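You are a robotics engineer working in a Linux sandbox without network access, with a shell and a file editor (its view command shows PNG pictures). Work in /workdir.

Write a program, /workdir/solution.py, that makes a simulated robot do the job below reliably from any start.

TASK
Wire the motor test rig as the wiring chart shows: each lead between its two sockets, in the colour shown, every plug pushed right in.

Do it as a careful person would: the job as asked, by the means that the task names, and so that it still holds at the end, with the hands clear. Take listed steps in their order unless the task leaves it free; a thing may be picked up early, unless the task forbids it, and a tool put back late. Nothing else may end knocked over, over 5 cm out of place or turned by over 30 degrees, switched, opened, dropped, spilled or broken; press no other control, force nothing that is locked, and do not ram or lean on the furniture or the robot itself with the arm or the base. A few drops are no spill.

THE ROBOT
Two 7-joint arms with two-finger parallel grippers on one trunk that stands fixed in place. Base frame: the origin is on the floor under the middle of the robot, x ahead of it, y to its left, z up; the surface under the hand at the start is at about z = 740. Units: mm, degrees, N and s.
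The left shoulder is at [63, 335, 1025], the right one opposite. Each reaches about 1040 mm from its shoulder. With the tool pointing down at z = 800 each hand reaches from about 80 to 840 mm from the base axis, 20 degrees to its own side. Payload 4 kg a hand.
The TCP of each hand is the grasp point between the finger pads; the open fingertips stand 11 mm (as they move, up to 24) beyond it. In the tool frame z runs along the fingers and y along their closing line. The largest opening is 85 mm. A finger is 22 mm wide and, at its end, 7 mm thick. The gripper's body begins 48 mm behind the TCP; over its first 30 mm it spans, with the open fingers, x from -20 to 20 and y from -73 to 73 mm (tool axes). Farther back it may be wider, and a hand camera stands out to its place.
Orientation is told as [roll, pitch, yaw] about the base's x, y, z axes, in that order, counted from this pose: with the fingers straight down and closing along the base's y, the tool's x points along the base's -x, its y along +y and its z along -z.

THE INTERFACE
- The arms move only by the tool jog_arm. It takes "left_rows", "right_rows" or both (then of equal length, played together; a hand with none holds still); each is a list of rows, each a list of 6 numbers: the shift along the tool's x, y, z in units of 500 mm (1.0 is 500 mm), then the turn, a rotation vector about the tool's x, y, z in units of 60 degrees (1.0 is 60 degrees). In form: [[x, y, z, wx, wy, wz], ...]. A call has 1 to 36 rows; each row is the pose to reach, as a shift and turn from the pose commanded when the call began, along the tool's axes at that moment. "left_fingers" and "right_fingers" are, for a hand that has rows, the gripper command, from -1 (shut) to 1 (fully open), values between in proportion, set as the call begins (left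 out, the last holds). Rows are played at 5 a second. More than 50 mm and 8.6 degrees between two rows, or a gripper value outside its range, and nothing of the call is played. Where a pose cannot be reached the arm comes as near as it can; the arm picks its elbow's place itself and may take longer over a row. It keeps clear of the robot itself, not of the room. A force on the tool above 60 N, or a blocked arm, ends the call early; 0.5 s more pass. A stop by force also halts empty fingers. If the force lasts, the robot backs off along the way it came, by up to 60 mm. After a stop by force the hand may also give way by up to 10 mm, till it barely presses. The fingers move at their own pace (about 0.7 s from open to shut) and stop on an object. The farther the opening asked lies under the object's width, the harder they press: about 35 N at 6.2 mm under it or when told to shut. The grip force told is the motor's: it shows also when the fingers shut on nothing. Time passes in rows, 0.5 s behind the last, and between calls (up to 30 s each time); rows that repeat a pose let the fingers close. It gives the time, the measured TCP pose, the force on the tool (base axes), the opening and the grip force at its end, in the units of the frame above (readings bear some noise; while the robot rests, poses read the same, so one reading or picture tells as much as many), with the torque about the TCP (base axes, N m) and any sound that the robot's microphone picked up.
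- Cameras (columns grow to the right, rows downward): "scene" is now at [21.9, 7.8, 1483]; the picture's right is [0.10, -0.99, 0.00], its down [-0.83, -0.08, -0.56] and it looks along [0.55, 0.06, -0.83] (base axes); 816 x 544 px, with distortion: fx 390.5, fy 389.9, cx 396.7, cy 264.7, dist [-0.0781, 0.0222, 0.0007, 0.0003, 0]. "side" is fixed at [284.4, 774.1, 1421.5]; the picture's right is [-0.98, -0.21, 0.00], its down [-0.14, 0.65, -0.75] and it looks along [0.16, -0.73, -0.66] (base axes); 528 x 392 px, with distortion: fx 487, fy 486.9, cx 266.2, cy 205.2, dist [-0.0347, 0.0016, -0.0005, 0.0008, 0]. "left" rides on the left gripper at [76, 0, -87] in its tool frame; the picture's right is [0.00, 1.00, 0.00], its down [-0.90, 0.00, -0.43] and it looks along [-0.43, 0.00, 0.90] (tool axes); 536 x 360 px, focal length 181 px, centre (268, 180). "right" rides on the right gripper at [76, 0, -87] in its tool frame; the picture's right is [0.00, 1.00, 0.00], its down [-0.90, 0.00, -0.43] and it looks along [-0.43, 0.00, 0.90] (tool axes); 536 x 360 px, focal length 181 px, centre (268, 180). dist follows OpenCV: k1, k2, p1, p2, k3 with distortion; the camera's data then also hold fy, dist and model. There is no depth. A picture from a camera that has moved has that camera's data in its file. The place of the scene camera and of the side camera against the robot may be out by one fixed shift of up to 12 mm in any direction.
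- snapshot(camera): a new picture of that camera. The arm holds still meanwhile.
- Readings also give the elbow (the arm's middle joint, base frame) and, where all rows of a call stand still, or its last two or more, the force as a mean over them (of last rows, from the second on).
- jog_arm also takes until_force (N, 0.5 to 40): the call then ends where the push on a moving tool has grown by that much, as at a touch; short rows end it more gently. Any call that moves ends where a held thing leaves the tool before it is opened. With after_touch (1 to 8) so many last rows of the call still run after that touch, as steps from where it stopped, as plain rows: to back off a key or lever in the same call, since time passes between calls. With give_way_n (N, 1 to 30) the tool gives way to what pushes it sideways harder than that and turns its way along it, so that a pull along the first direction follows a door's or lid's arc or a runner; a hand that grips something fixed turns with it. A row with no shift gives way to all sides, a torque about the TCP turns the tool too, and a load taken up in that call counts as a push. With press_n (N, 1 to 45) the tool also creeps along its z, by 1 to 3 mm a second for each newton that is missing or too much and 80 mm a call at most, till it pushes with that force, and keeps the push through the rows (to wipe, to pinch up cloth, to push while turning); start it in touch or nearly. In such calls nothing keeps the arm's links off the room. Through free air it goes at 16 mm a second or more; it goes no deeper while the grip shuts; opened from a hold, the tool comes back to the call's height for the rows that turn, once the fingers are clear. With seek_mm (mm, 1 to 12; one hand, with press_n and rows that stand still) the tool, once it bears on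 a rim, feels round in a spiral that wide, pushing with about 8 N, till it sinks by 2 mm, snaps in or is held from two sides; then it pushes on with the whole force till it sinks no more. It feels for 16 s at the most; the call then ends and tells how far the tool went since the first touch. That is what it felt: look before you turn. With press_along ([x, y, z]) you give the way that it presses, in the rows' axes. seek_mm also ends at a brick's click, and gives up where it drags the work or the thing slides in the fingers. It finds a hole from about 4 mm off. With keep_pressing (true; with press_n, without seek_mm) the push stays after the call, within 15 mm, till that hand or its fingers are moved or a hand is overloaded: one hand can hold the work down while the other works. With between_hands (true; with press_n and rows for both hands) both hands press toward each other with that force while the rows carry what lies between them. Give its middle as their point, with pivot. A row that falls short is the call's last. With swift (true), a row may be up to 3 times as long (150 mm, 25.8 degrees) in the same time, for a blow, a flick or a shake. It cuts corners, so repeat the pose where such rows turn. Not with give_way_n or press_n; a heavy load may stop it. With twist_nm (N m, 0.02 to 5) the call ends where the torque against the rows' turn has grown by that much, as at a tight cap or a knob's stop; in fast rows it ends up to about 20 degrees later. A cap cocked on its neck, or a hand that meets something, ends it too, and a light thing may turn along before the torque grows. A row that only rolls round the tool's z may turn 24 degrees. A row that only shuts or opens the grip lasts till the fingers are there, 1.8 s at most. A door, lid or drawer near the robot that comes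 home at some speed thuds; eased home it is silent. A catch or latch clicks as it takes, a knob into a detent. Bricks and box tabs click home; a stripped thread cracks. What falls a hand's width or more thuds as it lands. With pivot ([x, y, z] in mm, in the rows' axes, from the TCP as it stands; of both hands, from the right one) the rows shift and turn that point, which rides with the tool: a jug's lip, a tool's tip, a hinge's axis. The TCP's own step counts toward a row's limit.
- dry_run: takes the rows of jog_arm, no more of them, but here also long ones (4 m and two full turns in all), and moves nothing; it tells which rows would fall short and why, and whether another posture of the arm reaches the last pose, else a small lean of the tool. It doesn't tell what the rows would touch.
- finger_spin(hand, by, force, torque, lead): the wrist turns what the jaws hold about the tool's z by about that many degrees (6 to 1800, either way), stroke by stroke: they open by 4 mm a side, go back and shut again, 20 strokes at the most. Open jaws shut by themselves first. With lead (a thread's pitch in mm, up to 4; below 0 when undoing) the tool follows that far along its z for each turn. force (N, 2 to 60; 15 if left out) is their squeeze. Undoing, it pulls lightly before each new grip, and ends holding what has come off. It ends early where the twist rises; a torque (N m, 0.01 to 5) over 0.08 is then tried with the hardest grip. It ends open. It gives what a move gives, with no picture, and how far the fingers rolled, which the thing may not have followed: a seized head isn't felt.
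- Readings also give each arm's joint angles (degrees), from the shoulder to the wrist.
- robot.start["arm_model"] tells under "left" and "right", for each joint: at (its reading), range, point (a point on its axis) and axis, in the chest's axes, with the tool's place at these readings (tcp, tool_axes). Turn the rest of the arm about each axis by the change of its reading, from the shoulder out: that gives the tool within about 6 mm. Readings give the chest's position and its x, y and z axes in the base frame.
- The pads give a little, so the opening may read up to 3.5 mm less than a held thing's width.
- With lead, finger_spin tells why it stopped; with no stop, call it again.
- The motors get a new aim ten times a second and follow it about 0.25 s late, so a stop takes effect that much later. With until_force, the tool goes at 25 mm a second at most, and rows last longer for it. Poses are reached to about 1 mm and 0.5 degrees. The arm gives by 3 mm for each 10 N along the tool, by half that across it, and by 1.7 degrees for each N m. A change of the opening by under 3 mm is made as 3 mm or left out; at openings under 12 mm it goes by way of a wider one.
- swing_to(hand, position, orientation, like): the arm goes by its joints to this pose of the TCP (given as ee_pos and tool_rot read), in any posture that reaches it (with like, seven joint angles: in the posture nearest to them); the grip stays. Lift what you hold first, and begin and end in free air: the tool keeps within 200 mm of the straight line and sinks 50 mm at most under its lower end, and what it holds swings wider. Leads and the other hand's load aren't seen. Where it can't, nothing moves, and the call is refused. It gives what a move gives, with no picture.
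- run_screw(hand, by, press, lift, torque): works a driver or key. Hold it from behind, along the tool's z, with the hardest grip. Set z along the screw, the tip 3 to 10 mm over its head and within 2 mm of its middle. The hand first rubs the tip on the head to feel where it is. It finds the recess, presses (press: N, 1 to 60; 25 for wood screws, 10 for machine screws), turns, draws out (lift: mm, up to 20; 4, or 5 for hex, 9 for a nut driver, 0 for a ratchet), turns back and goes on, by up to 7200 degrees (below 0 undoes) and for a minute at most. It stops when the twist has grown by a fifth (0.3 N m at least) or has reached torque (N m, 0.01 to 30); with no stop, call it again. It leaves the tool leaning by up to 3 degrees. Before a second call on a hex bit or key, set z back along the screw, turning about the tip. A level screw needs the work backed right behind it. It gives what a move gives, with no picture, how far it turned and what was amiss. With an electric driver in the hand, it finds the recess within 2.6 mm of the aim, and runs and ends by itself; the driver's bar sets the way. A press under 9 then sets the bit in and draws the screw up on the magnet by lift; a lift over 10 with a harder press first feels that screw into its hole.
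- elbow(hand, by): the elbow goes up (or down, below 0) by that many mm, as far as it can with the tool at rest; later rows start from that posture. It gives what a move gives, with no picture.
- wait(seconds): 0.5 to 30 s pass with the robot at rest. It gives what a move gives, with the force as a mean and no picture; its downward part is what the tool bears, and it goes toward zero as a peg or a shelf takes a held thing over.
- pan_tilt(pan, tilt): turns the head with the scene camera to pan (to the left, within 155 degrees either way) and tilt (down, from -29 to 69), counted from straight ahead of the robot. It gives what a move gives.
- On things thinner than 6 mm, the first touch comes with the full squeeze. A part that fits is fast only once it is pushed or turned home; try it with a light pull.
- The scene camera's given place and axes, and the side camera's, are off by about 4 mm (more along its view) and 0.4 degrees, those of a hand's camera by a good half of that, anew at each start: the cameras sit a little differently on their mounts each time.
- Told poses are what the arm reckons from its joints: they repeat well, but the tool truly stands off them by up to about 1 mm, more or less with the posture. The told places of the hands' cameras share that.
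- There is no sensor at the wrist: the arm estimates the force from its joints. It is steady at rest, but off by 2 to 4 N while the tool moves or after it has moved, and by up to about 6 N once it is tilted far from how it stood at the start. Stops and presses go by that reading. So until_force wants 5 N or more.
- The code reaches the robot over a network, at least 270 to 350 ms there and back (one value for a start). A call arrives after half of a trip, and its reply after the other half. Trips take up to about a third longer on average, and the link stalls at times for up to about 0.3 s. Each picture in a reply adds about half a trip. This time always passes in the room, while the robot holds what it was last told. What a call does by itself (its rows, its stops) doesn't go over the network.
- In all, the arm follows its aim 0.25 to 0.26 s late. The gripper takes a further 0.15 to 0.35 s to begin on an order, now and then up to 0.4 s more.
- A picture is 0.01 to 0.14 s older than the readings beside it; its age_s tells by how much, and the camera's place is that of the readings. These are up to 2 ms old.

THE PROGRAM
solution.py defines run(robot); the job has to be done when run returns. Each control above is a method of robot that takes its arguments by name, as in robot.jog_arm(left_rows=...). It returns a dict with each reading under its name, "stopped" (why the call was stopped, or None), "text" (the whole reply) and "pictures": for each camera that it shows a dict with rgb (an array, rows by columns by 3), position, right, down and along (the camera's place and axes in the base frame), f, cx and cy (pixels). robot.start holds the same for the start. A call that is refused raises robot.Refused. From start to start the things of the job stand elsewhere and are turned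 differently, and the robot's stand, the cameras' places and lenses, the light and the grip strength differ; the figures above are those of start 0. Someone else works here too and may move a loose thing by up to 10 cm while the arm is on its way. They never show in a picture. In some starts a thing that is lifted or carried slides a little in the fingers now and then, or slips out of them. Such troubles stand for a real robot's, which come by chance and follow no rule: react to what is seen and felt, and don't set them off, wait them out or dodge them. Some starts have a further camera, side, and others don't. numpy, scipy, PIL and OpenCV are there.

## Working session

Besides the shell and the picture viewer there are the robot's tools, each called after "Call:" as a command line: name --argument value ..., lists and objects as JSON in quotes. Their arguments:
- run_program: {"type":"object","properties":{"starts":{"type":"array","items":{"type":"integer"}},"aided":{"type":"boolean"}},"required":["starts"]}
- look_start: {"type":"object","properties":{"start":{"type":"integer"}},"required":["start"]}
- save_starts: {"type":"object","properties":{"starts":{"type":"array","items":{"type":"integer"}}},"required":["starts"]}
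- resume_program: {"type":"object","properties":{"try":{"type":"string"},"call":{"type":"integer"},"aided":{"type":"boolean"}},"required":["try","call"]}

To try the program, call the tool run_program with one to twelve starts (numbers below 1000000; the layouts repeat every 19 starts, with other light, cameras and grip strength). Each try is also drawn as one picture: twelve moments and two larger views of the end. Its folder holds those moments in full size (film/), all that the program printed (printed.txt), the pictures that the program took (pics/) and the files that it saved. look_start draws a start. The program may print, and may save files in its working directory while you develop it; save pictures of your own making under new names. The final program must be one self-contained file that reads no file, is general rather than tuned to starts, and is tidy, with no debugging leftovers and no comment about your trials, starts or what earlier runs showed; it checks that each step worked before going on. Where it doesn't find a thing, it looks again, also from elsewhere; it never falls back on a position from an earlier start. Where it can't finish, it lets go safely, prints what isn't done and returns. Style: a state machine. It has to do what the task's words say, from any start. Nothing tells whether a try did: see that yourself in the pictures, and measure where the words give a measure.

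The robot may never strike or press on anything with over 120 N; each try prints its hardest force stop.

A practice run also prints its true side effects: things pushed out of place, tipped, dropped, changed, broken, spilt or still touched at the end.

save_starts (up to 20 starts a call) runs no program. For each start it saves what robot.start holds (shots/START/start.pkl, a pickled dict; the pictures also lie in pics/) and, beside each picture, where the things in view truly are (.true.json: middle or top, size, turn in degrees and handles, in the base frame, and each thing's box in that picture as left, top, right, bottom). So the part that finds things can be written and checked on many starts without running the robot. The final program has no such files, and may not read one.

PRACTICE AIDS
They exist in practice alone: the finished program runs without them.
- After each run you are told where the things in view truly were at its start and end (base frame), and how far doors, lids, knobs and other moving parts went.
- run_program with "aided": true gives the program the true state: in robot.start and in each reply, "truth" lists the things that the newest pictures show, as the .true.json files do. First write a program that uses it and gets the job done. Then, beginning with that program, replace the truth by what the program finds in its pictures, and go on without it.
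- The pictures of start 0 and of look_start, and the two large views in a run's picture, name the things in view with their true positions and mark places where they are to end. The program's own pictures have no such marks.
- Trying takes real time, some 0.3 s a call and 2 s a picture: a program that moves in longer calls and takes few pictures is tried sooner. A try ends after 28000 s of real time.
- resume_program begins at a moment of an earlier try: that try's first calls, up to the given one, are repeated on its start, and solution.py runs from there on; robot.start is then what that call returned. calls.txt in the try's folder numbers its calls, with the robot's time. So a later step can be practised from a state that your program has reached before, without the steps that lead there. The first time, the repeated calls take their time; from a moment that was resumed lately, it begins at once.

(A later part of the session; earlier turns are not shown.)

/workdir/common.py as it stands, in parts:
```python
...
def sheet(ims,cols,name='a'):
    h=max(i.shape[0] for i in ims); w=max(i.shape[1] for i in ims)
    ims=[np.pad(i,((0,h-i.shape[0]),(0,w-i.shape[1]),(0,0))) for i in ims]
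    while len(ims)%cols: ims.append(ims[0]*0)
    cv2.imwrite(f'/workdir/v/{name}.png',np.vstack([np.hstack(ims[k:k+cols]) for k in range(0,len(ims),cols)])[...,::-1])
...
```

```bash
cd /workdir && python verify.py 022; cat pseq.py; cat pv.py; cat common.py; head -30 runs/022_start213/calls.txt
```

```text
022_start200 rise mm [-1.1, 0.4, 0.7, -1.6, -1.1, -0.5, -1.7, -1.0, -0.3, -0.6, -1.1, -0.8, -1.1, -0.5, -0.6, -1.1] min score 0.60
022_start201 rise mm [-1.0, 0.2, -1.8, -1.5, -1.3, -0.5, -1.7, -0.6, -0.2, -0.4, -0.3, -0.2, -0.6, 0.2, -0.2, -0.6] min score 0.49
022_start202 rise mm [-1.3, 1.2, -0.4, -1.0, -1.8, -0.4, -1.7, -0.8, -0.2, -0.5, -0.5, -0.2, -1.1, 0.3, -0.1, -1.2] min score 0.52
022_start203 rise mm [-1.2, 0.5, 1.7, -1.2, -1.3, -0.2, -1.3, -0.6, -0.1, -0.5, -0.6, 0.0, -0.4, 0.1, -0.1, -0.9] min score 0.60
022_start204 rise mm [-1.5, 0.4, -0.5, -1.2, -1.9, -0.8, -2.1, -1.1, -0.4, -0.5, -0.3, -0.3, -1.1, 0.2, -0.8, -1.5] min score 0.63
022_start205 rise mm [-1.3, 0.7, 2.5, -1.4, -1.7, -0.6, -2.1, -0.7, -0.3, -0.4, -0.8, -0.3, -0.9, -0.0, -0.3, -1.1] min score 0.64
022_start206 rise mm [-1.6, 0.9, 0.5, -1.4, -0.4, -0.1, -1.1, -0.6, 0.3, -0.1, -0.2, -0.1, -0.7, 0.6, 0.0, -0.6] min score 0.55
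022_start207 rise mm [-1.2, 1.0, -2.2, -1.5, -1.0, -0.3, -2.2, -0.5, -0.3, -0.9, -0.9, -0.6, -1.6, -0.5, -0.8, -2.0] min score 0.58
022_start208 rise mm [-1.6, -0.3, -0.3, -1.1, -1.8, -0.5, -1.9, -0.8, 0.1, -0.2, -0.3, -0.2, -0.7, -0.1, -0.5, -1.3] min score 0.58
022_start209 rise mm [-1.0, 1.0, -0.8, -1.5, -0.9, -0.3, -0.4, -0.5, 0.0, -0.4, -0.3, -0.1, -0.5, 0.3, -0.6, 0.1] min score 0.50
022_start210 rise mm [-0.2, 0.2, -2.9, -1.3, -1.5, -0.2, -2.1, -1.0, -0.3, -1.1, -0.6, -0.8, -1.5, -0.8, -0.9, -1.6] min score 0.56
022_start213 rise mm [7.7, 2.9, 2.9, 3.8, 8.4, 9.6, 9.8, 9.2, -0.1, -0.2, -0.5, -0.1, -0.8, 0.1, -0.4, -0.5] min score -0.04
import sys,glob,json,numpy as np
run=sys.argv[1]; out=[]
for f in sorted(glob.glob(f'runs/{run}/pics/*.json')):
    n=f.split('/')[-1][:-5]
    if n.startswith('000') or (len(sys.argv)>2 and sys.argv[2] not in n): continue
    p=json.load(open(f)); out.append('%s:%d,%d,%d'%(n[:3]+n[4],*p['position']))
print(' '.join(out))
import sys,glob,cv2,numpy as np
from common import sheet
ims=[]
for a in sys.argv[3:]:
    f=glob.glob(f'runs/{sys.argv[1]}/pics/{int(a):03d}_*.png')[0]; im=cv2.imread(f)[20:290,88:448,::-1]
    im=np.clip(im*min(1.8,235/np.percentile(im,99)),0,255).astype(np.uint8); im=cv2.resize(im,None,fx=5/6,fy=5/6,interpolation=cv2.INTER_AREA); cv2.putText(im,a,(4,16),0,.55,(0,255,255),2); ims.append(im)
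sheet(ims,int(sys.argv[2]))
import pickle, json, numpy as np, cv2
def load(i): return pickle.load(open(f'/workdir/shots/{i}/start.pkl','rb'))
def truth(i):
    out={}
    for c in ('scene','left','right','side'):
        try: t=json.load(open(f'/workdir/shots/{i}/pics/000_{c}.true.json'))['things']
        except Exception: continue
        for x in t: out[(x['name'],tuple(x['centre']))]=x
    return list(out.values())
def project(p,P):
    P=np.asarray(P,float); d=P-np.asarray(p['position'])
    z=d@np.asarray(p['along']); x=d@np.asarray(p['right'])/z; y=d@np.asarray(p['down'])/z
    if 'dist' in p:
        k1,k2,p1,p2,k3=p['dist']; r=x*x+y*y; g=1+k1*r+k2*r*r+k3*r**3
        x,y=x*g+2*p1*x*y+p2*(r+2*x*x), y*g+p1*(r+2*y*y)+2*p2*x*y
    return np.stack([p['f']*x+p['cx'],p.get('fy',p['f'])*y+p['cy']],-1)
def warp(p,o,u,v,w,h):
    a,b=np.meshgrid(np.arange(w),np.arange(h))
    P=np.asarray(o)+a[...,None]*np.asarray(u)+b[...,None]*np.asarray(v)
    m=project(p,P).astype(np.float32)
    return cv2.remap(np.ascontiguousarray(p['rgb']),m[...,0],m[...,1],cv2.INTER_CUBIC)
import glob
def runlog(r): return pickle.load(open(glob.glob(f'/workdir/runs/{r}/log.pkl')[0],'rb'))
def pic(L,i): return list(L[i][2]['pictures'].values())[0]
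def sheet(ims,cols,name='a'):
    h=max(i.shape[0] for i in ims); w=max(i.shape[1] for i in ims)
    ims=[np.pad(i,((0,h-i.shape[0]),(0,w-i.shape[1]),(0,0))) for i in ims]
    while len(ims)%cols: ims.append(ims[0]*0)
    cv2.imwrite(f'/workdir/v/{name}.png',np.vstack([np.hstack(ims[k:k+cols]) for k in range(0,len(ims),cols)])[...,::-1])
def crop(L,i,box=(148,110,388,270),z=2,label=None):
    a=pic(L,i)['rgb']
    if box: a=a[box[1]:box[3],box[0]:box[2]]
    a=np.clip(a*min(1.8,235/np.percentile(a,99)),0,255).astype(np.uint8)
    a=cv2.resize(a,None,fx=z,fy=z,interpolation=cv2.INTER_CUBIC); cv2.putText(a,str(label or i),(4,16),0,.55,(0,255,255),2); return a
def snaps(L): return [i for i,l in enumerate(L) if l[0]=='snapshot']
1 3.9 s jog_arm
2 5.0 s swing_to
3 9.0 s jog_arm
4 11.2 s swing_to
5 11.6 s snapshot
6 21.6 s jog_arm
7 21.9 s snapshot
8 24.6 s jog_arm
9 24.9 s snapshot
10 27.9 s jog_arm
11 28.2 s snapshot
12 31.0 s jog_arm
13 31.3 s snapshot
14 31.9 s snapshot
15 36.3 s jog_arm
16 36.6 s snapshot
17 39.4 s jog_arm
18 41.2 s jog_arm
19 42.8 s jog_arm
20 46.7 s jog_arm
21 47.0 s snapshot
22 49.8 s jog_arm
23 50.1 s snapshot
24 51.8 s jog_arm
25 54.2 s jog_arm
26 55.8 s jog_arm
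27 58.2 s jog_arm
28 60.0 s jog_arm
29 61.6 s jog_arm
30 63.8 s jog_arm
```

View /workdir/v/a.png

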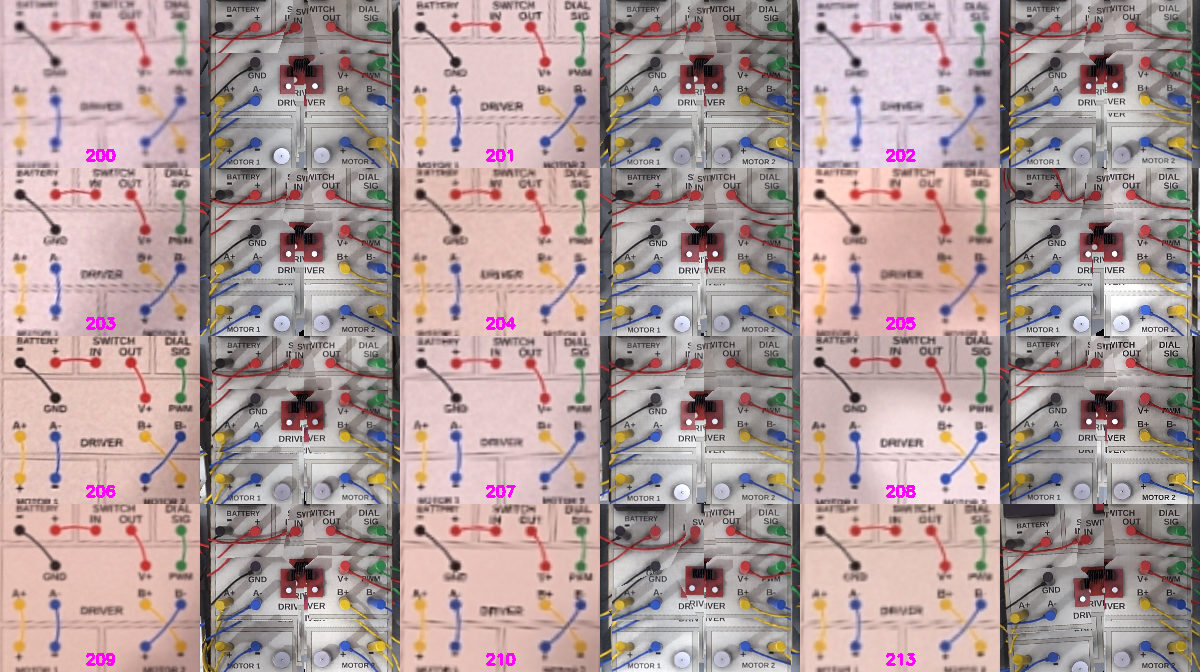

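```bash
cd /workdir && cat verify.py; for r in 213 210 207; do echo $r; python pseq.py 022_start$r; done
```

```text
import sys,glob,json,cv2,numpy as np
from lib import *
from common import sheet
def load(f):
    p=json.load(open(f[:-4]+'.json')); p['rgb']=cv2.imread(f)[...,::-1].copy(); return p
def check(run):
    fs=sorted(f for f in glob.glob(f'runs/{run}/pics/*.png') if not f.split('/')[-1].startswith('000'))
    for f in [f for f in fs if 'scene' in f]:
        scene=View(load(f)); board,_=search_board(scene,Board(575,0,774,0),330,30)
        chart=search_chart(scene,board); wires=chart and read_chart(scene,chart)
        if wires: break
    card=scene.sample(scene.rgb,chart.place(level_grid((125,-85,),(125,-125),0,-1.25)[...,:2]))
    colour={n:w[0] for w in wires for n in w[1:]}
    out={}; top=np.zeros((168,200,3)); 
    for hand,side in (('left',1),('right',-1)):
        hs=[f for f in fs if hand in f]
        views=[View(load(f)) for f in hs[:4]]; rings=[]; b=board
        free=[n for n in SOCKETS if side==1 or SOCKETS[n][1]<0]
        for v in views:
            g,_=search_board(v,b,*((12,1.5) if any(rings) else (110,9))); found=find_rings(v,g,free)
            if len(found)>=3: b=fit_board(v,found,g,True)
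            rings.append(find_rings(v,b,free))
        mount,b=calibrate(views,rings,b); white=paper_white(views[0],b,rings[0])
        if side==1:
            first=[f for f in fs if 'right' in f][0]
            blocks=[[f for f in hs if f<first][-4:],hs[-4:]]
        last=[View(load(f),mount,white) for f in hs[-4:]]
        for n in SOCKETS:
            if SOCKETS[n][1]*side>0:
                foot=b.socket(n); vs=[v for v in last if v.shows(foot) and v.shows(foot+32*UP)]
                g=np.stack(np.meshgrid(np.arange(-2,2.1,.5),np.arange(-2,2.1,.5),np.arange(-4,10.1,.5),indexing='ij'),-1).reshape(-1,3)
                sc=np.mean([body_score(v,v.likeness(colour[n]),foot+g,band=1.0) for v in vs],0)
                w=np.clip(sc-sc.max()+0.02,0,None); out[n]=((w@g/w.sum())[2],sc.max())
        grid=b.place(level_grid((125,-85),(125,-125),0,-1.25)[...,:2])+30*UP
        dist=np.array([np.linalg.norm((grid-v.position)[...,:2],axis=-1)+1e3*~v.shows(grid) for v in last])
        ims=np.array([v.sample(v.rgb,grid)/white*215 for v in last])
        im=np.take_along_axis(ims,dist.argmin(0)[None,...,None],0)[0]
        half=slice(0,104) if side==1 else slice(104,200); top[:,half]=im[:,half]
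    h=np.array([v[0] for v in out.values()]); s=np.array([v[1] for v in out.values()])
    print(run,'rise mm',h.round(1).tolist(),'min score %.2f'%s.min(),flush=True)
    card=card*230/np.percentile(card,90)
    im=np.clip(np.hstack([card,top]),0,255).astype(np.uint8).copy(); cv2.putText(im,run[9:],(85,160),0,.5,(255,0,255),2)
    return im
if __name__=='__main__':
    sheet([check(d[5:]) for d in sorted(glob.glob('runs/'+sys.argv[1]+'*'))],3)
213
006s:27,0,1489 009l:574,94,993 011l:587,5,973 014l:596,-16,938 016l:626,104,992 017l:626,104,992 020l:444,124,926 026l:531,37,955 029l:529,40,922 039l:483,125,926 046l:590,32,955 048l:590,32,922 058l:524,125,926 065l:521,-2,955 068l:507,0,924 079l:536,56,930 081l:616,57,930 083l:696,56,930 086l:686,-3,931 102l:551,111,930 104l:642,112,930 107l:514,151,930 109l:625,153,929 111l:734,153,930 114l:515,43,930 116l:625,43,931 118l:729,44,930 121l:540,6,930 123l:596,-38,931 125l:642,6,931 128l:515,277,931 148l:459,277,930 150l:514,232,930 152l:558,278,930 154l:514,277,931 169l:481,223,938 180l:460,174,932 182l:481,122,926 188l:540,61,956 190l:538,60,922 199l:564,125,926 204l:558,1,955 206l:558,2,922 215l:603,125,926 220l:605,3,957 222l:607,2,922 231l:644,124,925 236l:650,46,956 239l:650,46,923 247l:685,124,925 253l:650,1,956 255l:651,1,921 263l:695,150,921 269l:607,-11,946 271l:608,-11,913 279l:537,56,930 282l:617,57,930 284l:696,56,930 286l:686,-2,930 291r:571,-69,990 293r:580,11,969 295r:589,31,932 298r:619,-87,988 299r:619,-87,988 301r:446,-118,925 306r:506,-22,955 308r:508,-23,921 317r:485,-119,925 322r:565,23,954 324r:564,23,921 333r:525,-120,925 338r:509,21,956 340r:510,22,922 348r:566,-119,925 354r:562,-22,955 356r:561,-22,923 364r:605,-119,924 370r:608,-22,955 372r:610,-21,921 380r:646,-120,925 385r:654,-23,956 387r:654,-22,923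 396r:685,-119,925 401r:610,21,955 403r:610,21,922 412r:706,-122,917 417r:607,-10,947 419r:608,-10,913 427r:538,-32,930 429r:619,-32,929 431r:699,-34,930 434r:689,27,930
210
007s:30,-4,1493 010l:614,-9,988 012l:589,-76,971 015l:568,-71,934 017l:660,7,991 018l:660,7,990 021l:497,27,926 027l:547,-58,957 030l:546,-58,923 041l:537,27,926 048l:598,-58,958 050l:599,-58,924 061l:578,27,926 067l:549,-102,957 070l:549,-102,923 080l:618,27,927 086l:602,-103,957 088l:600,-102,923 098l:618,54,914 104l:606,-94,934 106l:605,-94,900 116l:652,59,909 122l:640,-17,939 124l:639,-18,906 133l:684,57,897 139l:633,-94,911 141l:633,-94,878 150l:715,54,882 156l:618,-88,911 158l:616,-87,878 167l:578,-49,931 170l:659,-48,932 172l:701,-31,932 174l:677,-80,931 180r:613,-175,991 182r:618,-94,972 184r:631,-66,937 186r:658,-191,993 187r:658,-191,992 189r:641,-149,931 192r:731,-148,930 194r:567,-245,931 196r:678,-246,930 198r:764,-245,931 200r:694,-244,931 203r:750,-199,931 205r:763,-245,930 207r:756,-368,931 222r:497,-217,926 227r:556,-123,956 229r:555,-123,922 240r:538,-217,926 245r:602,-83,957 247r:600,-84,922 256r:576,-218,926 261r:548,-82,955 264r:547,-83,923 272r:618,-217,926 278r:599,-127,956 280r:599,-127,922 289r:658,-217,926 295r:648,-126,956 297r:647,-128,923 306r:698,-217,926 311r:710,-120,956 313r:710,-121,922 322r:651,-430,930 324r:706,-385,931 326r:743,-428,931 328r:756,-368,930 338r:727,-319,934 345r:718,-269,930 348r:713,-232,921 353r:672,-68,953 355r:672,-70,917 363r:739,-230,908 369r:641,-98,939 371r:640,-98,906 379r:579,-138,931 381r:658,-137,930 383r:739,-137,931 385r:729,-77,932
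207
007s:25,1,1486 010l:475,93,989 012l:495,11,970 015l:547,-30,936 017l:536,112,989 018l:536,112,989 021l:397,126,927 027l:429,49,956 030l:428,50,923 040l:436,127,927 047l:476,50,956 049l:476,50,922 060l:475,126,926 066l:424,6,956 069l:424,7,923 079l:516,126,926 085l:476,6,955 088l:476,5,922 097l:556,127,926 103l:524,5,956 106l:524,5,923 116l:597,126,926 122l:570,49,957 124l:570,51,922 131l:568,46,952 133l:576,59,925 137l:576,59,963 140l:578,64,932 146l:577,59,960 148l:580,67,931 154l:611,129,931 163l:576,178,931 165l:596,125,926 171l:570,50,957 173l:568,48,922 182l:636,126,927 187l:568,5,957 190l:569,5,923 198l:676,127,927 204l:568,-44,957 206l:567,-45,923 215l:455,60,931 217l:537,59,930 219l:616,58,930 221l:604,-1,932 226r:489,-67,991 228r:495,14,968 230r:545,57,932 232r:534,-84,987 233r:534,-84,987 236r:397,-119,926 241r:424,-17,955 243r:426,-17,922 252r:436,-119,926 257r:478,25,956 259r:477,24,923 268r:476,-117,926 273r:427,26,957 275r:424,26,922 284r:516,-118,925 289r:478,-18,956 291r:476,-18,922 300r:556,-119,925 305r:524,-18,955 307r:524,-19,921 316r:597,-118,925 321r:569,-21,956 323r:569,-21,922 332r:637,-118,925 337r:525,24,955 339r:524,23,922 348r:676,-117,926 353r:570,42,955 355r:570,41,922 364r:454,-28,930 366r:535,-29,930 368r:614,-31,931 370r:606,29,931
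```

```bash
cd /workdir && python pv.py 022_start213 4 17 20 26 39 46 58 65 68 79 81 102 107 109 114 121 128 148 169 182 188
```

```text
(no output)
```

View /workdir/v/a.png

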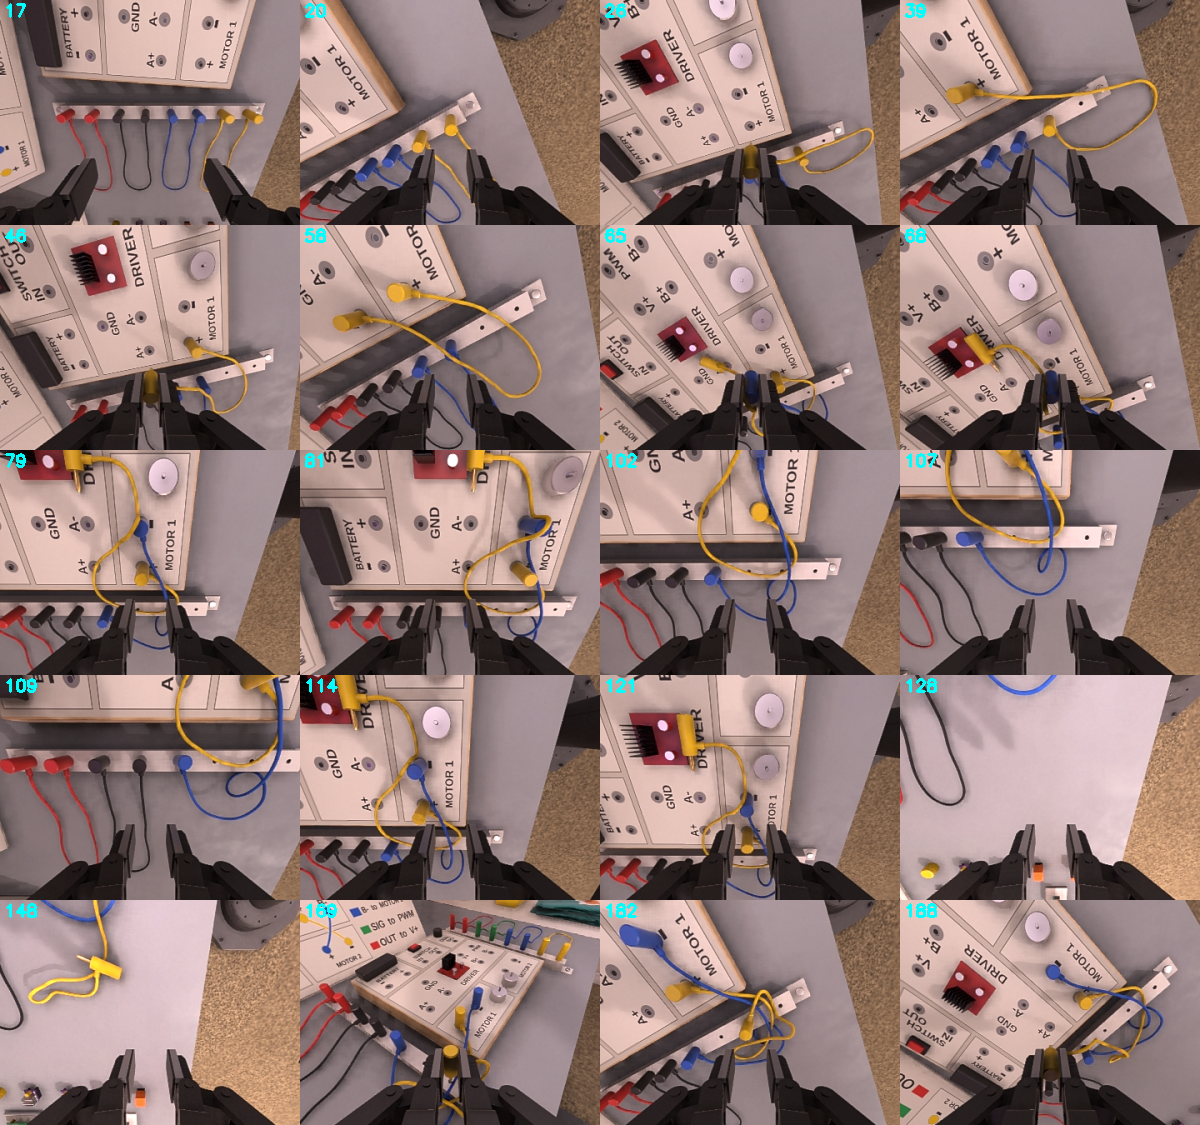

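```bash
cd /workdir && python pv.py 022_start210 4 186 189 196 200 203 207 322 328 338 345 348 353 && cp v/a.png v/b.png && python pv.py 022_start207 4 116 122 124 131 133 137 140 146 154 163 165 171
```

```text
(no output)
```

View /workdir/v/b.png

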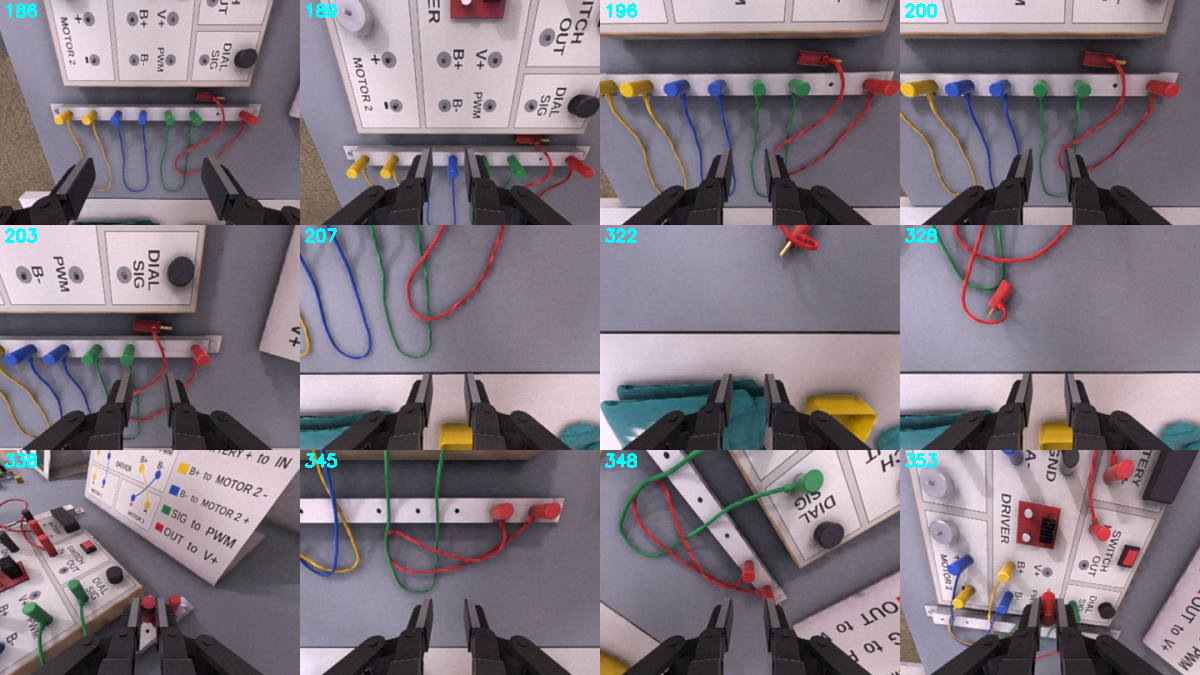

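View /workdir/v/a.png

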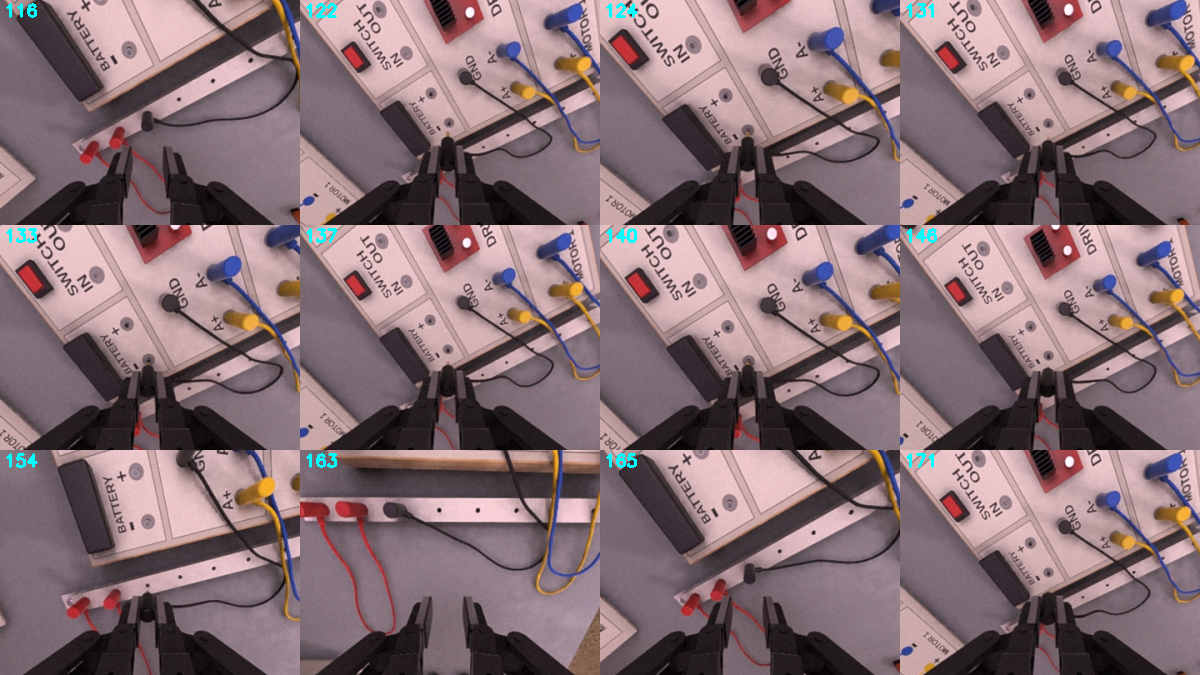

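```bash
cd /workdir && cat src/d2_held.py; cat src/d_plugs.py; python - <<'E'
import glob,cv2,numpy as np
from common import sheet
ims=[]
for a in (103,106,122,124,131,133,137,140,171,173):
    f=glob.glob(f'runs/022_start207/pics/{a:03d}_*.png')[0]; im=cv2.imread(f)[150:250,228:308,::-1]
    im=np.clip(255*(im/255.)**0.55,0,255).astype(np.uint8); im=cv2.resize(im,None,fx=3,fy=3,interpolation=cv2.INTER_CUBIC); cv2.putText(im,str(a),(4,16),0,.55,(0,255,255),2); ims.append(im)
sheet(ims,5)
E
```

```text
class Hold:
    """How a plug sits between the pads, in the tool's frame: the foot of its body, and its lean about y."""

    def __init__(self, foot, lean):
        self.foot, self.lean = np.array(foot, float), float(lean)
        self.across, _, along = turn((0, 1, 0), lean).T
        self.axis = -along
        self.tip = self.foot - PIN_LENGTH * self.axis
        self.slanted = lean < -40   # so far that the camera sees the other side of the body

    def slid(self, across, sideways, along, lean):
        """The hold after a turn about the middle of the pads and a shift."""
        turned = Hold(self.foot, self.lean + lean)
        shift = across * turned.across + [0, sideways, 0] - along * turned.axis
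        return Hold(self.foot + GRIP_HEIGHT * (self.axis - turned.axis) + shift, turned.lean)

    def rim(self, view, pose, length, angles):
        """Pixels of the body's rim, this far above its foot; angle 0 is the side that shows."""
        angles = np.radians(angles + 180 * self.slanted)[:, None]
        ring = PLUG_RADIUS * (np.cos(angles) * self.across + np.sin(angles) * [0, 1, 0])
        return view.project(pose[0] + (self.foot + length * self.axis + ring) @ pose[1].T)


def see_body_ends(view, colour, pose, hold):
    """How far the held plug's foot and top show from where the hold puts them: (column, two rows), or None."""
    def at(image, pixels):
        return ndimage.map_coordinates(image, [pixels[..., 1], pixels[..., 0]], order=1, mode="nearest")

    tones = np.sqrt(cv2.GaussianBlur(view.rgb, (0, 0), 0.5) / view.white)
    match = view.likeness(colour)
    columns, rows = np.arange(-4, 4.1, 0.25), np.arange(-26, 26.1, 0.25)
    shifts = np.stack(np.meshgrid(columns, rows, indexing="ij"), -1)[:, :, None]

    def edge(length, angles, full):
        pixels = hold.rim(view, pose, length, angles)
        tangent = unit(hold.rim(view, pose, length, angles + 1) - pixels)
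        normal = tangent[:, ::-1] * [1, -1]
        step = [at(tones[..., k], pixels + shifts + normal) - at(tones[..., k], pixels + shifts - normal)
                for k in range(3)]
        strength = np.linalg.norm(step, axis=0)
        return (strength / (strength + full)).mean(-1)

    def beside(image, length, angles, upward):
        """The image's mean along an arc of the rim, so many pixels toward the plug's top."""
        pixels = hold.rim(view, pose, length, angles) + (0, -upward if hold.slanted else upward)
        return at(image, pixels + shifts).mean(-1)

    near = np.linspace(-70, 70, 11)
    arc = near[3:-3]
    foot, top = edge(0, near, 0.3), edge(BODY_LENGTH, near + 180, 0.1) + edge(BODY_LENGTH, near, 0.1)
    if hold.slanted:    # the body lies in the fingers' shade, against the bright rack
        foot *= ramp(beside(tones.mean(2), 0, arc, -3) - beside(tones.mean(2), 0, arc, 3), -0.05, 0.25)
        top *= 0.2 + 0.5 * beside(match, BODY_LENGTH, arc + 180, -4)
    else:
        foot *= 0.3 + beside(match, 0, arc, 3) - 0.7 * beside(match, 0, arc, -3)
        top *= 0.2 + 0.5 * beside(match, BODY_LENGTH - 5, arc, 0)
    top -= 0.3 * beside(match, BODY_LENGTH, arc + 180, 3)
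    total = foot[:, :, None] + top[:, None, :] - 0.008 * np.abs(rows[:, None] - rows) - 0.004 * np.abs(rows[:, None])
    i, j, k = np.unravel_index(np.argmax(total), total.shape)
    return np.array([columns[i], rows[j], rows[k]]) if foot[i, j] > 0.2 else None


def measure_hold(view, colour, pose, hold, depth=None):
    """The hold as the picture shows it, or None. `depth`, if felt, is how far the tip lies below the TCP."""
    def marks(hold):
        foot = hold.rim(view, pose, 0, np.array([-35.0, 35.0])).mean(0)
        return np.r_[foot, hold.rim(view, pose, BODY_LENGTH, np.array([0.0, 180.0]))[:, 1].mean()]

    def misfit(change, slack):
        new = hold.slid(*change)
        felt = 0.0 if depth is None else (pose[1][2] @ new.tip + depth) / 0.7
        return np.r_[(marks(new) - seen) / blur, felt, change / slack]

    shifts = see_body_ends(view, colour, pose, hold)
    if shifts is None:
        return None
    seen = marks(hold) + shifts
    blur = np.array([0.6, 0.6, 100.0 if abs(shifts[2]) > 10 else 0.6 if hold.slanted else 4.0])
    still, slid = (least_squares(misfit, np.zeros(4), args=(np.array(slack),))
                   for slack in ((1.5, 3.0, 0.5, 1.0), (1.0, 3.0, 3.0, 15.0)))
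    return hold.slid(*(still.x if still.cost < slid.cost + 4 else slid.x))


# --------------------------------------------------------------------------------------- the plugs

def outline(view, foot, axis, grow):
    """Points round a plug's body as the view sees it, `grow` outside its edge.

    `foot` is the middle of the body's end at the pin and `axis` points from there to its top.
    """
    foot = np.asarray(foot, float)[..., None, :]
    axis = np.asarray(axis, float)[..., None, :]
    sight = unit(foot + axis * BODY_LENGTH / 2 - view.position)
    side = unit(np.cross(sight, axis) + 1e-9)
    ahead = np.cross(axis, side)
    lengthwise = np.cross(side, sight)
    towards_top = np.sign((lengthwise * axis).sum(-1, keepdims=True) + 1e-9)
    facing = np.sign((ahead * lengthwise).sum(-1, keepdims=True) + 1e-9) * towards_top
    arc = np.radians(np.linspace(-75, 75, 7))[:, None]
    rim = PLUG_RADIUS * (np.sin(arc) * side + np.cos(arc) * ahead * facing)
    rim = rim + grow * (np.sin(arc) * side + np.cos(arc) * lengthwise * towards_top)
    flank = foot + axis * np.linspace(2, BODY_LENGTH - 2, 6)[:, None]
    edge = (PLUG_RADIUS + grow) * side
    return np.concatenate([foot - rim, foot + axis * BODY_LENGTH + rim, flank + edge, flank - edge], -2)


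def body_score(view, image, foot, axis=UP, band=1.5):
    """How well a plug's body in this pose matches a map of its colour, up to 1."""
    inside = view.sample(image, outline(view, foot, axis, -band))
    core = view.sample(image, outline(view, foot, axis, -4.5))
    outside = view.sample(image, outline(view, foot, axis, band))
    return 0.6 * inside.mean(-1) + 0.4 * core.mean(-1) - outside.mean(-1)


def fit_standing(views, colour, guess, reach=4.0):
    """The foot of the upright plug near the guess, and its score."""
    best = np.array(guess, float)
    for span, step in ((reach, 1.0), (1.0, 0.2)):
        feet = best + level_grid((-span, span + 0.01), (-span, span + 0.01), 0, step).reshape(-1, 3)
        score = np.mean([body_score(view, view.likeness(colour), feet) for view in views], 0)
        weight = np.clip(score - score.max() + 0.02, 0, None)
        best = feet[np.argmax(score)] if step == 1.0 else weight @ feet / weight.sum()
    return best, float(score.max())


def find_rack(view, board, side):
    """Find the row of plugs on one side of the board: its slots, and each pair's colour and score."""
    step = 2.5
    x, y = board.origin[:2]
    grid = level_grid((x - 270, x + 290), sorted((y + side * 125, y + side * 290)), board.table + RACK_HEIGHT, step)
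    maps = np.array([body_score(view, view.likeness(colour), grid, band=2.5) for colour in COLOURS])
    best = (-np.inf,)
    for yaw in np.arange(-15, 15.1, 0.5):
        offsets = np.arange(RACK_SLOTS)[:, None] * RACK_PITCH * heading(yaw)
        slots = np.array([ndimage.shift(maps, np.r_[0, -np.round(o[:2] / step)], order=0) for o in offsets])
        pairs = (slots[::2] + slots[1::2]) / 2
        total = pairs.max(1).sum(0)
        i, j = np.unravel_index(np.argmax(total), total.shape)
        if total[i, j] > best[0]:
            best = (total[i, j], grid[i, j] + offsets, pairs[:, :, i, j])
    colours = [COLOURS[k] for k in best[2].argmax(1)]
    fits = [fit_standing([view], colours[k // 2], slot) for k, slot in enumerate(best[1])]
    feet, scores = np.array([f[0] for f in fits]), np.array([f[1] for f in fits])
    index = np.arange(RACK_SLOTS)
    line = np.polyfit(index, feet, 1, w=np.clip(scores - 0.25, 0.01, None))
    return line[1] + index[:, None] * line[0], colours, scores


def find_slot(view, guess):
    """The middle of the rack's hole near the guess; the guess itself if no hole shows."""
    places = guess + level_grid((-4, 4.1), (-4, 4.1), 0, 0.25).reshape(-1, 3)
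    spokes = heading(np.arange(0, 360, 30.0))
    hole, around = (view.sample(view.grey, places[:, None] + radius * spokes) for radius in (1.5, 3.5))
    score = 1 - hole.mean(1) / (np.percentile(around, 25, axis=1) + 1)
    weight = np.clip(score - score.max() + 0.05, 0, None)
    return weight @ places / weight.sum() if score.max() > 0.3 else guess


def cord_bearing(view, colour, foot):
    """The way the cord leaves an upright plug, or None if it doesn't show."""
    angles = np.arange(0.0, 360.0, 5.0)
    rays = foot + CORD_HEIGHT * UP + heading(angles)[:, None] * np.arange(9.0, 24.0, 2.0)[:, None]
    aside = 4.5 * heading(angles + 90)[:, None]
    image = view.likeness(colour)
    ridge = view.sample(image, rays) - np.maximum(view.sample(image, rays + aside), view.sample(image, rays - aside))
    score = np.clip(ridge, 0, None).mean(1)
    return float(angles[np.argmax(score)]) if score.max() > 0.25 else None
```

View /workdir/v/a.png

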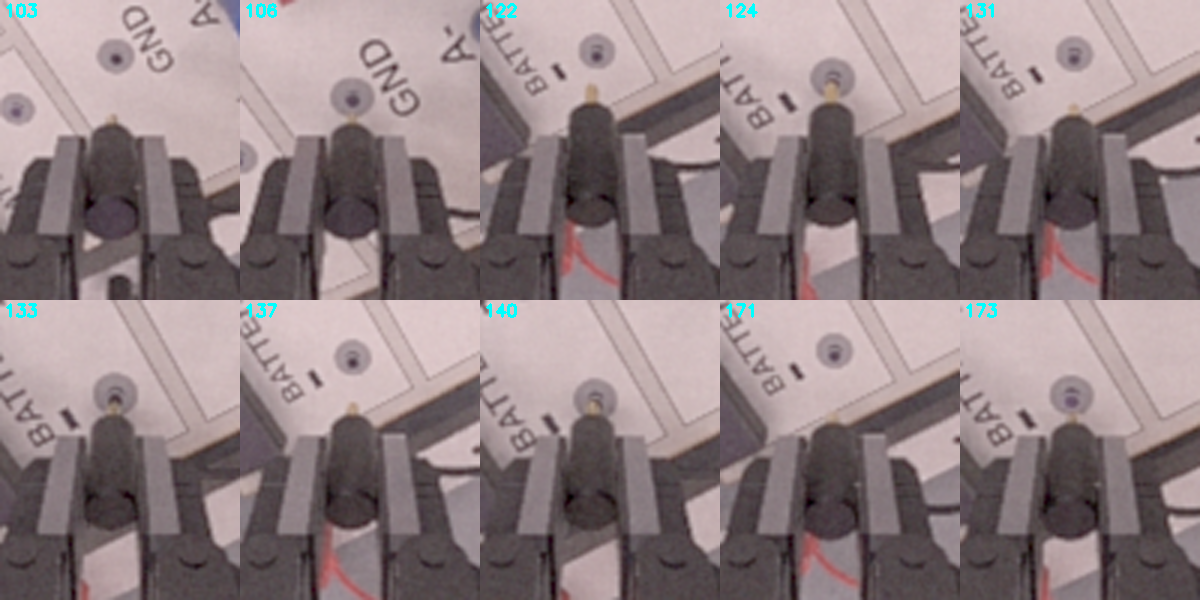

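```bash
cd /workdir && cat src/dev.py src/short.py; ./mk.sh dev.py
```

```text
_out=open('log.txt','w')
_print=print
def print(*a):
    _print(*a,file=_out,flush=True)
    if a and isinstance(a[0],str) and a[0].startswith(('!','Not done','Done','The step')): _print(*a)
class _Rec:
    def __init__(s,robot):
        s._r=robot; s.start=robot.start; s.Refused=robot.Refused; s.log=[('start',{},robot.start)]
    def __getattr__(s,n):
        f=getattr(s._r,n)
        def g(**k):
            r=f(**k); s.log.append((n,k,r))
            if n=='jog_arm':
                h='left' if 'left_rows' in k else 'right'
                x=[l for l in r['text'].split('\n') if not l.startswith(('left_','right_','chest','head','t:','left joints','right joints'))]
                print('  #%d'%(len(s.log)-1),r['t'],h[0],r[h+'_ee_pos'],r[h+'_tool_rot'],'F',r[h+'_wrist_force'],'o',r[h+'_opening'],'j7',round(r[h+'_joint angles'][6]),{a[-7:]:round(b,2) for a,b in k.items() if 'rows' not in a and 'along' not in a} or '',' | '.join(l.replace('the left tool ','').replace('the right tool ','').replace(' hand)',')').replace('since the first touch','').replace('stopped in ','')[:60] for l in x))
                if 'pop' in r['text']: print('! POP',len(s.log)-1)
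            else: print('  #%d'%(len(s.log)-1),n,*k.values())
            return r
        return g
_run=run
def run(robot):
    import pickle
    np.set_printoptions(suppress=True,precision=2,linewidth=200)
    r=_Rec(robot)
    try: _run(r)
    finally: pickle.dump(r.log,open('log.pkl','wb'))
# dev only: begin with the side that has a lying plug, and stop when its lead is in
_Wiring=Wiring
class Wiring(_Wiring):
    def study_chart(self):
        n=super().study_chart()
        self.unsurveyed.reverse()
        self.unsurveyed=self.unsurveyed[:1]
        return n
```

Call:
run_program --starts '[207,213,4,23]' --aided true

```text
start 207: the program ran to its end; ended at 535 s after 295 calls; force stops 0; side effects: none; picture: runs/023_start207/film.png
truly, at the start (base frame, mm): yellow lead middle [446.0, 283.0, 748.0]; yellow plug middle [426.0, 180.0, 766.0], turned 90.0 degrees; yellow plug middle [466.0, 180.0, 766.0], turned 90.0 degrees; blue lead middle [526.0, 282.0, 748.0]; blue plug middle [506.0, 180.0, 766.0], turned 90.0 degrees; blue plug middle [546.0, 180.0, 766.0], turned 90.0 degrees; black lead middle [606.0, 283.0, 748.0]; black plug middle [586.0, 180.0, 766.0], turned 90.0 degrees; black plug middle [626.0, 180.0, 766.0], turned 90.0 degrees; red lead middle [686.0, 283.0, 748.0]; red plug middle [666.0, 180.0, 766.0], turned 90.0 degrees; red plug middle [706.0, 180.0, 766.0], turned 90.0 degrees; yellow lead middle [446.0, -273.0, 748.0]; yellow plug middle [426.0, -170.0, 766.0], turned -90.0 degrees; yellow plug middle [466.0, -170.0, 766.0], turned -90.0 degrees; blue lead middle [526.0, -273.0, 748.0]
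truly, at the end (base frame, mm): yellow lead middle [451.0, 210.0, 759.0]; yellow plug middle [464.0, 117.0, 783.0], turned 120.0 degrees; yellow plug middle [516.0, 116.0, 783.0], turned 128.0 degrees; blue lead middle [456.0, 172.0, 774.0]; blue plug middle [463.0, 73.0, 783.0], turned 114.0 degrees; blue plug middle [515.0, 72.0, 783.0], turned 111.0 degrees; black lead middle [531.0, 181.0, 766.0]; black plug middle [563.0, 71.0, 783.0], turned 115.0 degrees; black plug middle [608.0, 115.0, 782.0], turned 113.0 degrees; red lead middle [597.0, 143.0, 782.0]; red plug middle [607.0, 71.0, 782.0], turned 115.0 degrees; red plug middle [606.0, 21.0, 783.0], turned 114.0 degrees; yellow lead middle [453.0, -154.0, 765.0]; yellow plug middle [461.0, -83.0, 782.0], turned -117.0 degrees; yellow plug middle [513.0, -40.0, 783.0], turned -115.0 degrees; blue lead middle [439.0, -154.0, 765.0]
! top MOTOR 2 - True 1.4
! no hole SIG -10.2
Done: every lead is wired.

start 213: the program ran to its end; ended at 808 s after 407 calls; force stops 0; side effects: none; picture: runs/023_start213/film.png
truly, at the start (base frame, mm): yellow lead middle [496.0, 283.0, 748.0]; yellow plug middle [476.0, 180.0, 766.0], turned 90.0 degrees; yellow plug middle [516.0, 180.0, 766.0], turned 90.0 degrees; blue lead middle [576.0, 282.0, 748.0]; blue plug middle [556.0, 180.0, 766.0], turned 90.0 degrees; blue plug middle [596.0, 180.0, 766.0], turned 90.0 degrees; black lead middle [656.0, 283.0, 748.0]; black plug middle [636.0, 180.0, 766.0], turned 90.0 degrees; black plug middle [676.0, 180.0, 766.0], turned 90.0 degrees; red lead middle [736.0, 283.0, 748.0]; red plug middle [716.0, 180.0, 766.0], turned 90.0 degrees; red plug middle [756.0, 180.0, 766.0], turned 90.0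 degrees; yellow lead middle [496.0, -273.0, 748.0]; yellow plug middle [476.0, -170.0, 766.0], turned -90.0 degrees; yellow plug middle [516.0, -170.0, 766.0], turned -90.0 degrees; blue lead middle [576.0, -273.0, 748.0]
truly, at the end (base frame, mm): yellow lead middle [520.0, 178.0, 771.0]; yellow plug middle [547.0, 115.0, 783.0], turned 146.0 degrees; yellow plug middle [599.0, 114.0, 783.0], turned 147.0 degrees; blue lead middle [526.0, 162.0, 772.0]; blue plug middle [547.0, 71.0, 783.0], turned 118.0 degrees; blue plug middle [599.0, 70.0, 783.0], turned 112.0 degrees; black lead middle [610.0, 177.0, 767.0]; black plug middle [647.0, 70.0, 783.0], turned 116.0 degrees; black plug middle [691.0, 114.0, 783.0], turned 116.0 degrees; red lead middle [673.0, 142.0, 782.0]; red plug middle [691.0, 70.0, 783.0], turned 116.0 degrees; red plug middle [691.0, 20.0, 783.0], turned 113.0 degrees; yellow lead middle [517.0, -145.0, 767.0]; yellow plug middle [546.0, -85.0, 783.0], turned -129.0 degrees; yellow plug middle [598.0, -42.0, 783.0], turned -119.0 degrees; blue lead middle [510.0, -146.0, 767.0]
! POP 50
! top MOTOR 1 + True 1.3
! top A+ False -8.0
! top MOTOR 1 - True 1.3
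! A+ across
! A+ slanted
! bad loose grip 34.8 5
! A+ slanted
! stood A+ 13
Done: every lead is wired.

start 4: the program ran to its end; ended at 552 s after 286 calls; force stops 0; side effects: none; picture: runs/023_start4/film.png
truly, at the start (base frame, mm): yellow lead middle [496.0, 283.0, 748.0]; yellow plug middle [476.0, 180.0, 766.0], turned 90.0 degrees; yellow plug middle [516.0, 180.0, 766.0], turned 90.0 degrees; blue lead middle [576.0, 283.0, 748.0]; blue plug middle [556.0, 180.0, 766.0], turned 90.0 degrees; blue plug middle [596.0, 180.0, 766.0], turned 90.0 degrees; black lead middle [656.0, 283.0, 748.0]; black plug middle [636.0, 180.0, 766.0], turned 90.0 degrees; black plug middle [676.0, 180.0, 766.0], turned 90.0 degrees; red lead middle [736.0, 283.0, 748.0]; red plug middle [716.0, 180.0, 766.0], turned 90.0 degrees; red plug middle [756.0, 180.0, 766.0], turned 90.0 degrees; yellow lead middle [496.0, -272.0, 748.0]; yellow plug middle [476.0, -170.0, 766.0], turned -90.0 degrees; yellow plug middle [516.0, -170.0, 766.0], turned -90.0 degrees; blue lead middle [576.0, -273.0, 748.0]
truly, at the end (base frame, mm): yellow lead middle [528.0, 189.0, 763.0]; yellow plug middle [563.0, 111.0, 783.0], turned 141.0 degrees; yellow plug middle [614.0, 107.0, 783.0], turned 143.0 degrees; blue lead middle [547.0, 161.0, 770.0]; blue plug middle [560.0, 67.0, 783.0], turned 114.0 degrees; blue plug middle [612.0, 63.0, 783.0], turned 113.0 degrees; black lead middle [629.0, 169.0, 769.0]; black plug middle [660.0, 60.0, 783.0], turned 112.0 degrees; black plug middle [706.0, 101.0, 783.0], turned 111.0 degrees; red lead middle [686.0, 130.0, 782.0]; red plug middle [703.0, 57.0, 783.0], turned 111.0 degrees; red plug middle [700.0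, 7.0, 783.0], turned 113.0 degrees; yellow lead middle [517.0, -147.0, 767.0]; yellow plug middle [550.0, -89.0, 783.0], turned -131.0 degrees; yellow plug middle [604.0, -49.0, 783.0], turned -125.0 degrees; blue lead middle [511.0, -148.0, 767.0]
Done: every lead is wired.

start 23: the program ran to its end; ended at 1947 s after 844 calls; force stops 0; side effects: none; picture: runs/023_start23/film.png
truly, at the start (base frame, mm): yellow lead middle [496.0, 283.0, 748.0]; yellow plug middle [476.0, 180.0, 766.0], turned 90.0 degrees; yellow plug middle [516.0, 180.0, 766.0], turned 90.0 degrees; blue lead middle [576.0, 283.0, 748.0]; blue plug middle [556.0, 180.0, 766.0], turned 90.0 degrees; blue plug middle [596.0, 180.0, 766.0], turned 90.0 degrees; black lead middle [656.0, 283.0, 748.0]; black plug middle [636.0, 180.0, 766.0], turned 90.0 degrees; black plug middle [676.0, 180.0, 766.0], turned 90.0 degrees; red lead middle [736.0, 283.0, 748.0]; red plug middle [716.0, 180.0, 766.0], turned 90.0 degrees; red plug middle [756.0, 180.0, 766.0], turned 90.0 degrees; yellow lead middle [496.0, -272.0, 748.0]; yellow plug middle [476.0, -170.0, 766.0], turned -90.0 degrees; yellow plug middle [516.0, -170.0, 766.0], turned -90.0 degrees; blue lead middle [576.0, -273.0, 748.0]
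truly, at the end (base frame, mm): yellow lead middle [527.0, 178.0, 771.0]; yellow plug middle [549.0, 115.0, 783.0], turned 142.0 degrees; yellow plug middle [601.0, 114.0, 783.0], turned 143.0 degrees; blue lead middle [545.0, 204.0, 776.0]; blue plug middle [534.0, 286.0, 755.0], turned 63.0 degrees; blue plug middle [548.0, 71.0, 783.0], turned 118.0 degrees; black lead middle [615.0, 179.0, 767.0]; black plug middle [648.0, 70.0, 783.0], turned 114.0 degrees; black plug middle [693.0, 113.0, 783.0], turned 114.0 degrees; red lead middle [676.0, 141.0, 783.0]; red plug middle [692.0, 69.0, 783.0], turned 114.0 degrees; red plug middle [692.0, 19.0, 783.0], turned 119.0 degrees; yellow lead middle [516.0, -145.0, 768.0]; yellow plug middle [546.0, -85.0, 783.0], turned -138.0 degrees; yellow plug middle [599.0, -42.0, 783.0], turned -125.0 degrees; blue lead middle [510.0, -146.0, 767.0]
! POP 52
! no hole MOTOR 1 - 23.9
! no hole MOTOR 1 - 2.2
! no hole MOTOR 1 - 1.2
! no hole MOTOR 1 - 0.7
! no stand MOTOR 1 - [-0.43 -2.17  0.  ] -9.3
! no stand MOTOR 1 - [5.14 2.01 0.  ] -20.5
! no stand MOTOR 1 - [ 2.42 -0.8   0.  ] -17.0
! top MOTOR 1 + True 0.4
! top A+ False -8.2
! A+ across
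! A+ slanted
! stood A+ 17
! MOTOR 1 - slanted
! stood MOTOR 1 - 16
! no hole MOTOR 1 - 4.9
! no hole MOTOR 1 - 2.7
! top MOTOR 1 - False -8.2
! MOTOR 1 - slanted
! stood MOTOR 1 - 16
! POP 325
! haul A- None
! A- across
! A- slanted
! A- slanted
! A- slanted
! A- slanted
! A- across
! A- slanted
! A- slanted
! A- slanted
! A- slanted
! A- slanted
! A- slanted
! A- slanted
! top GND True 0.3
Not done: no plug is home in A-
```

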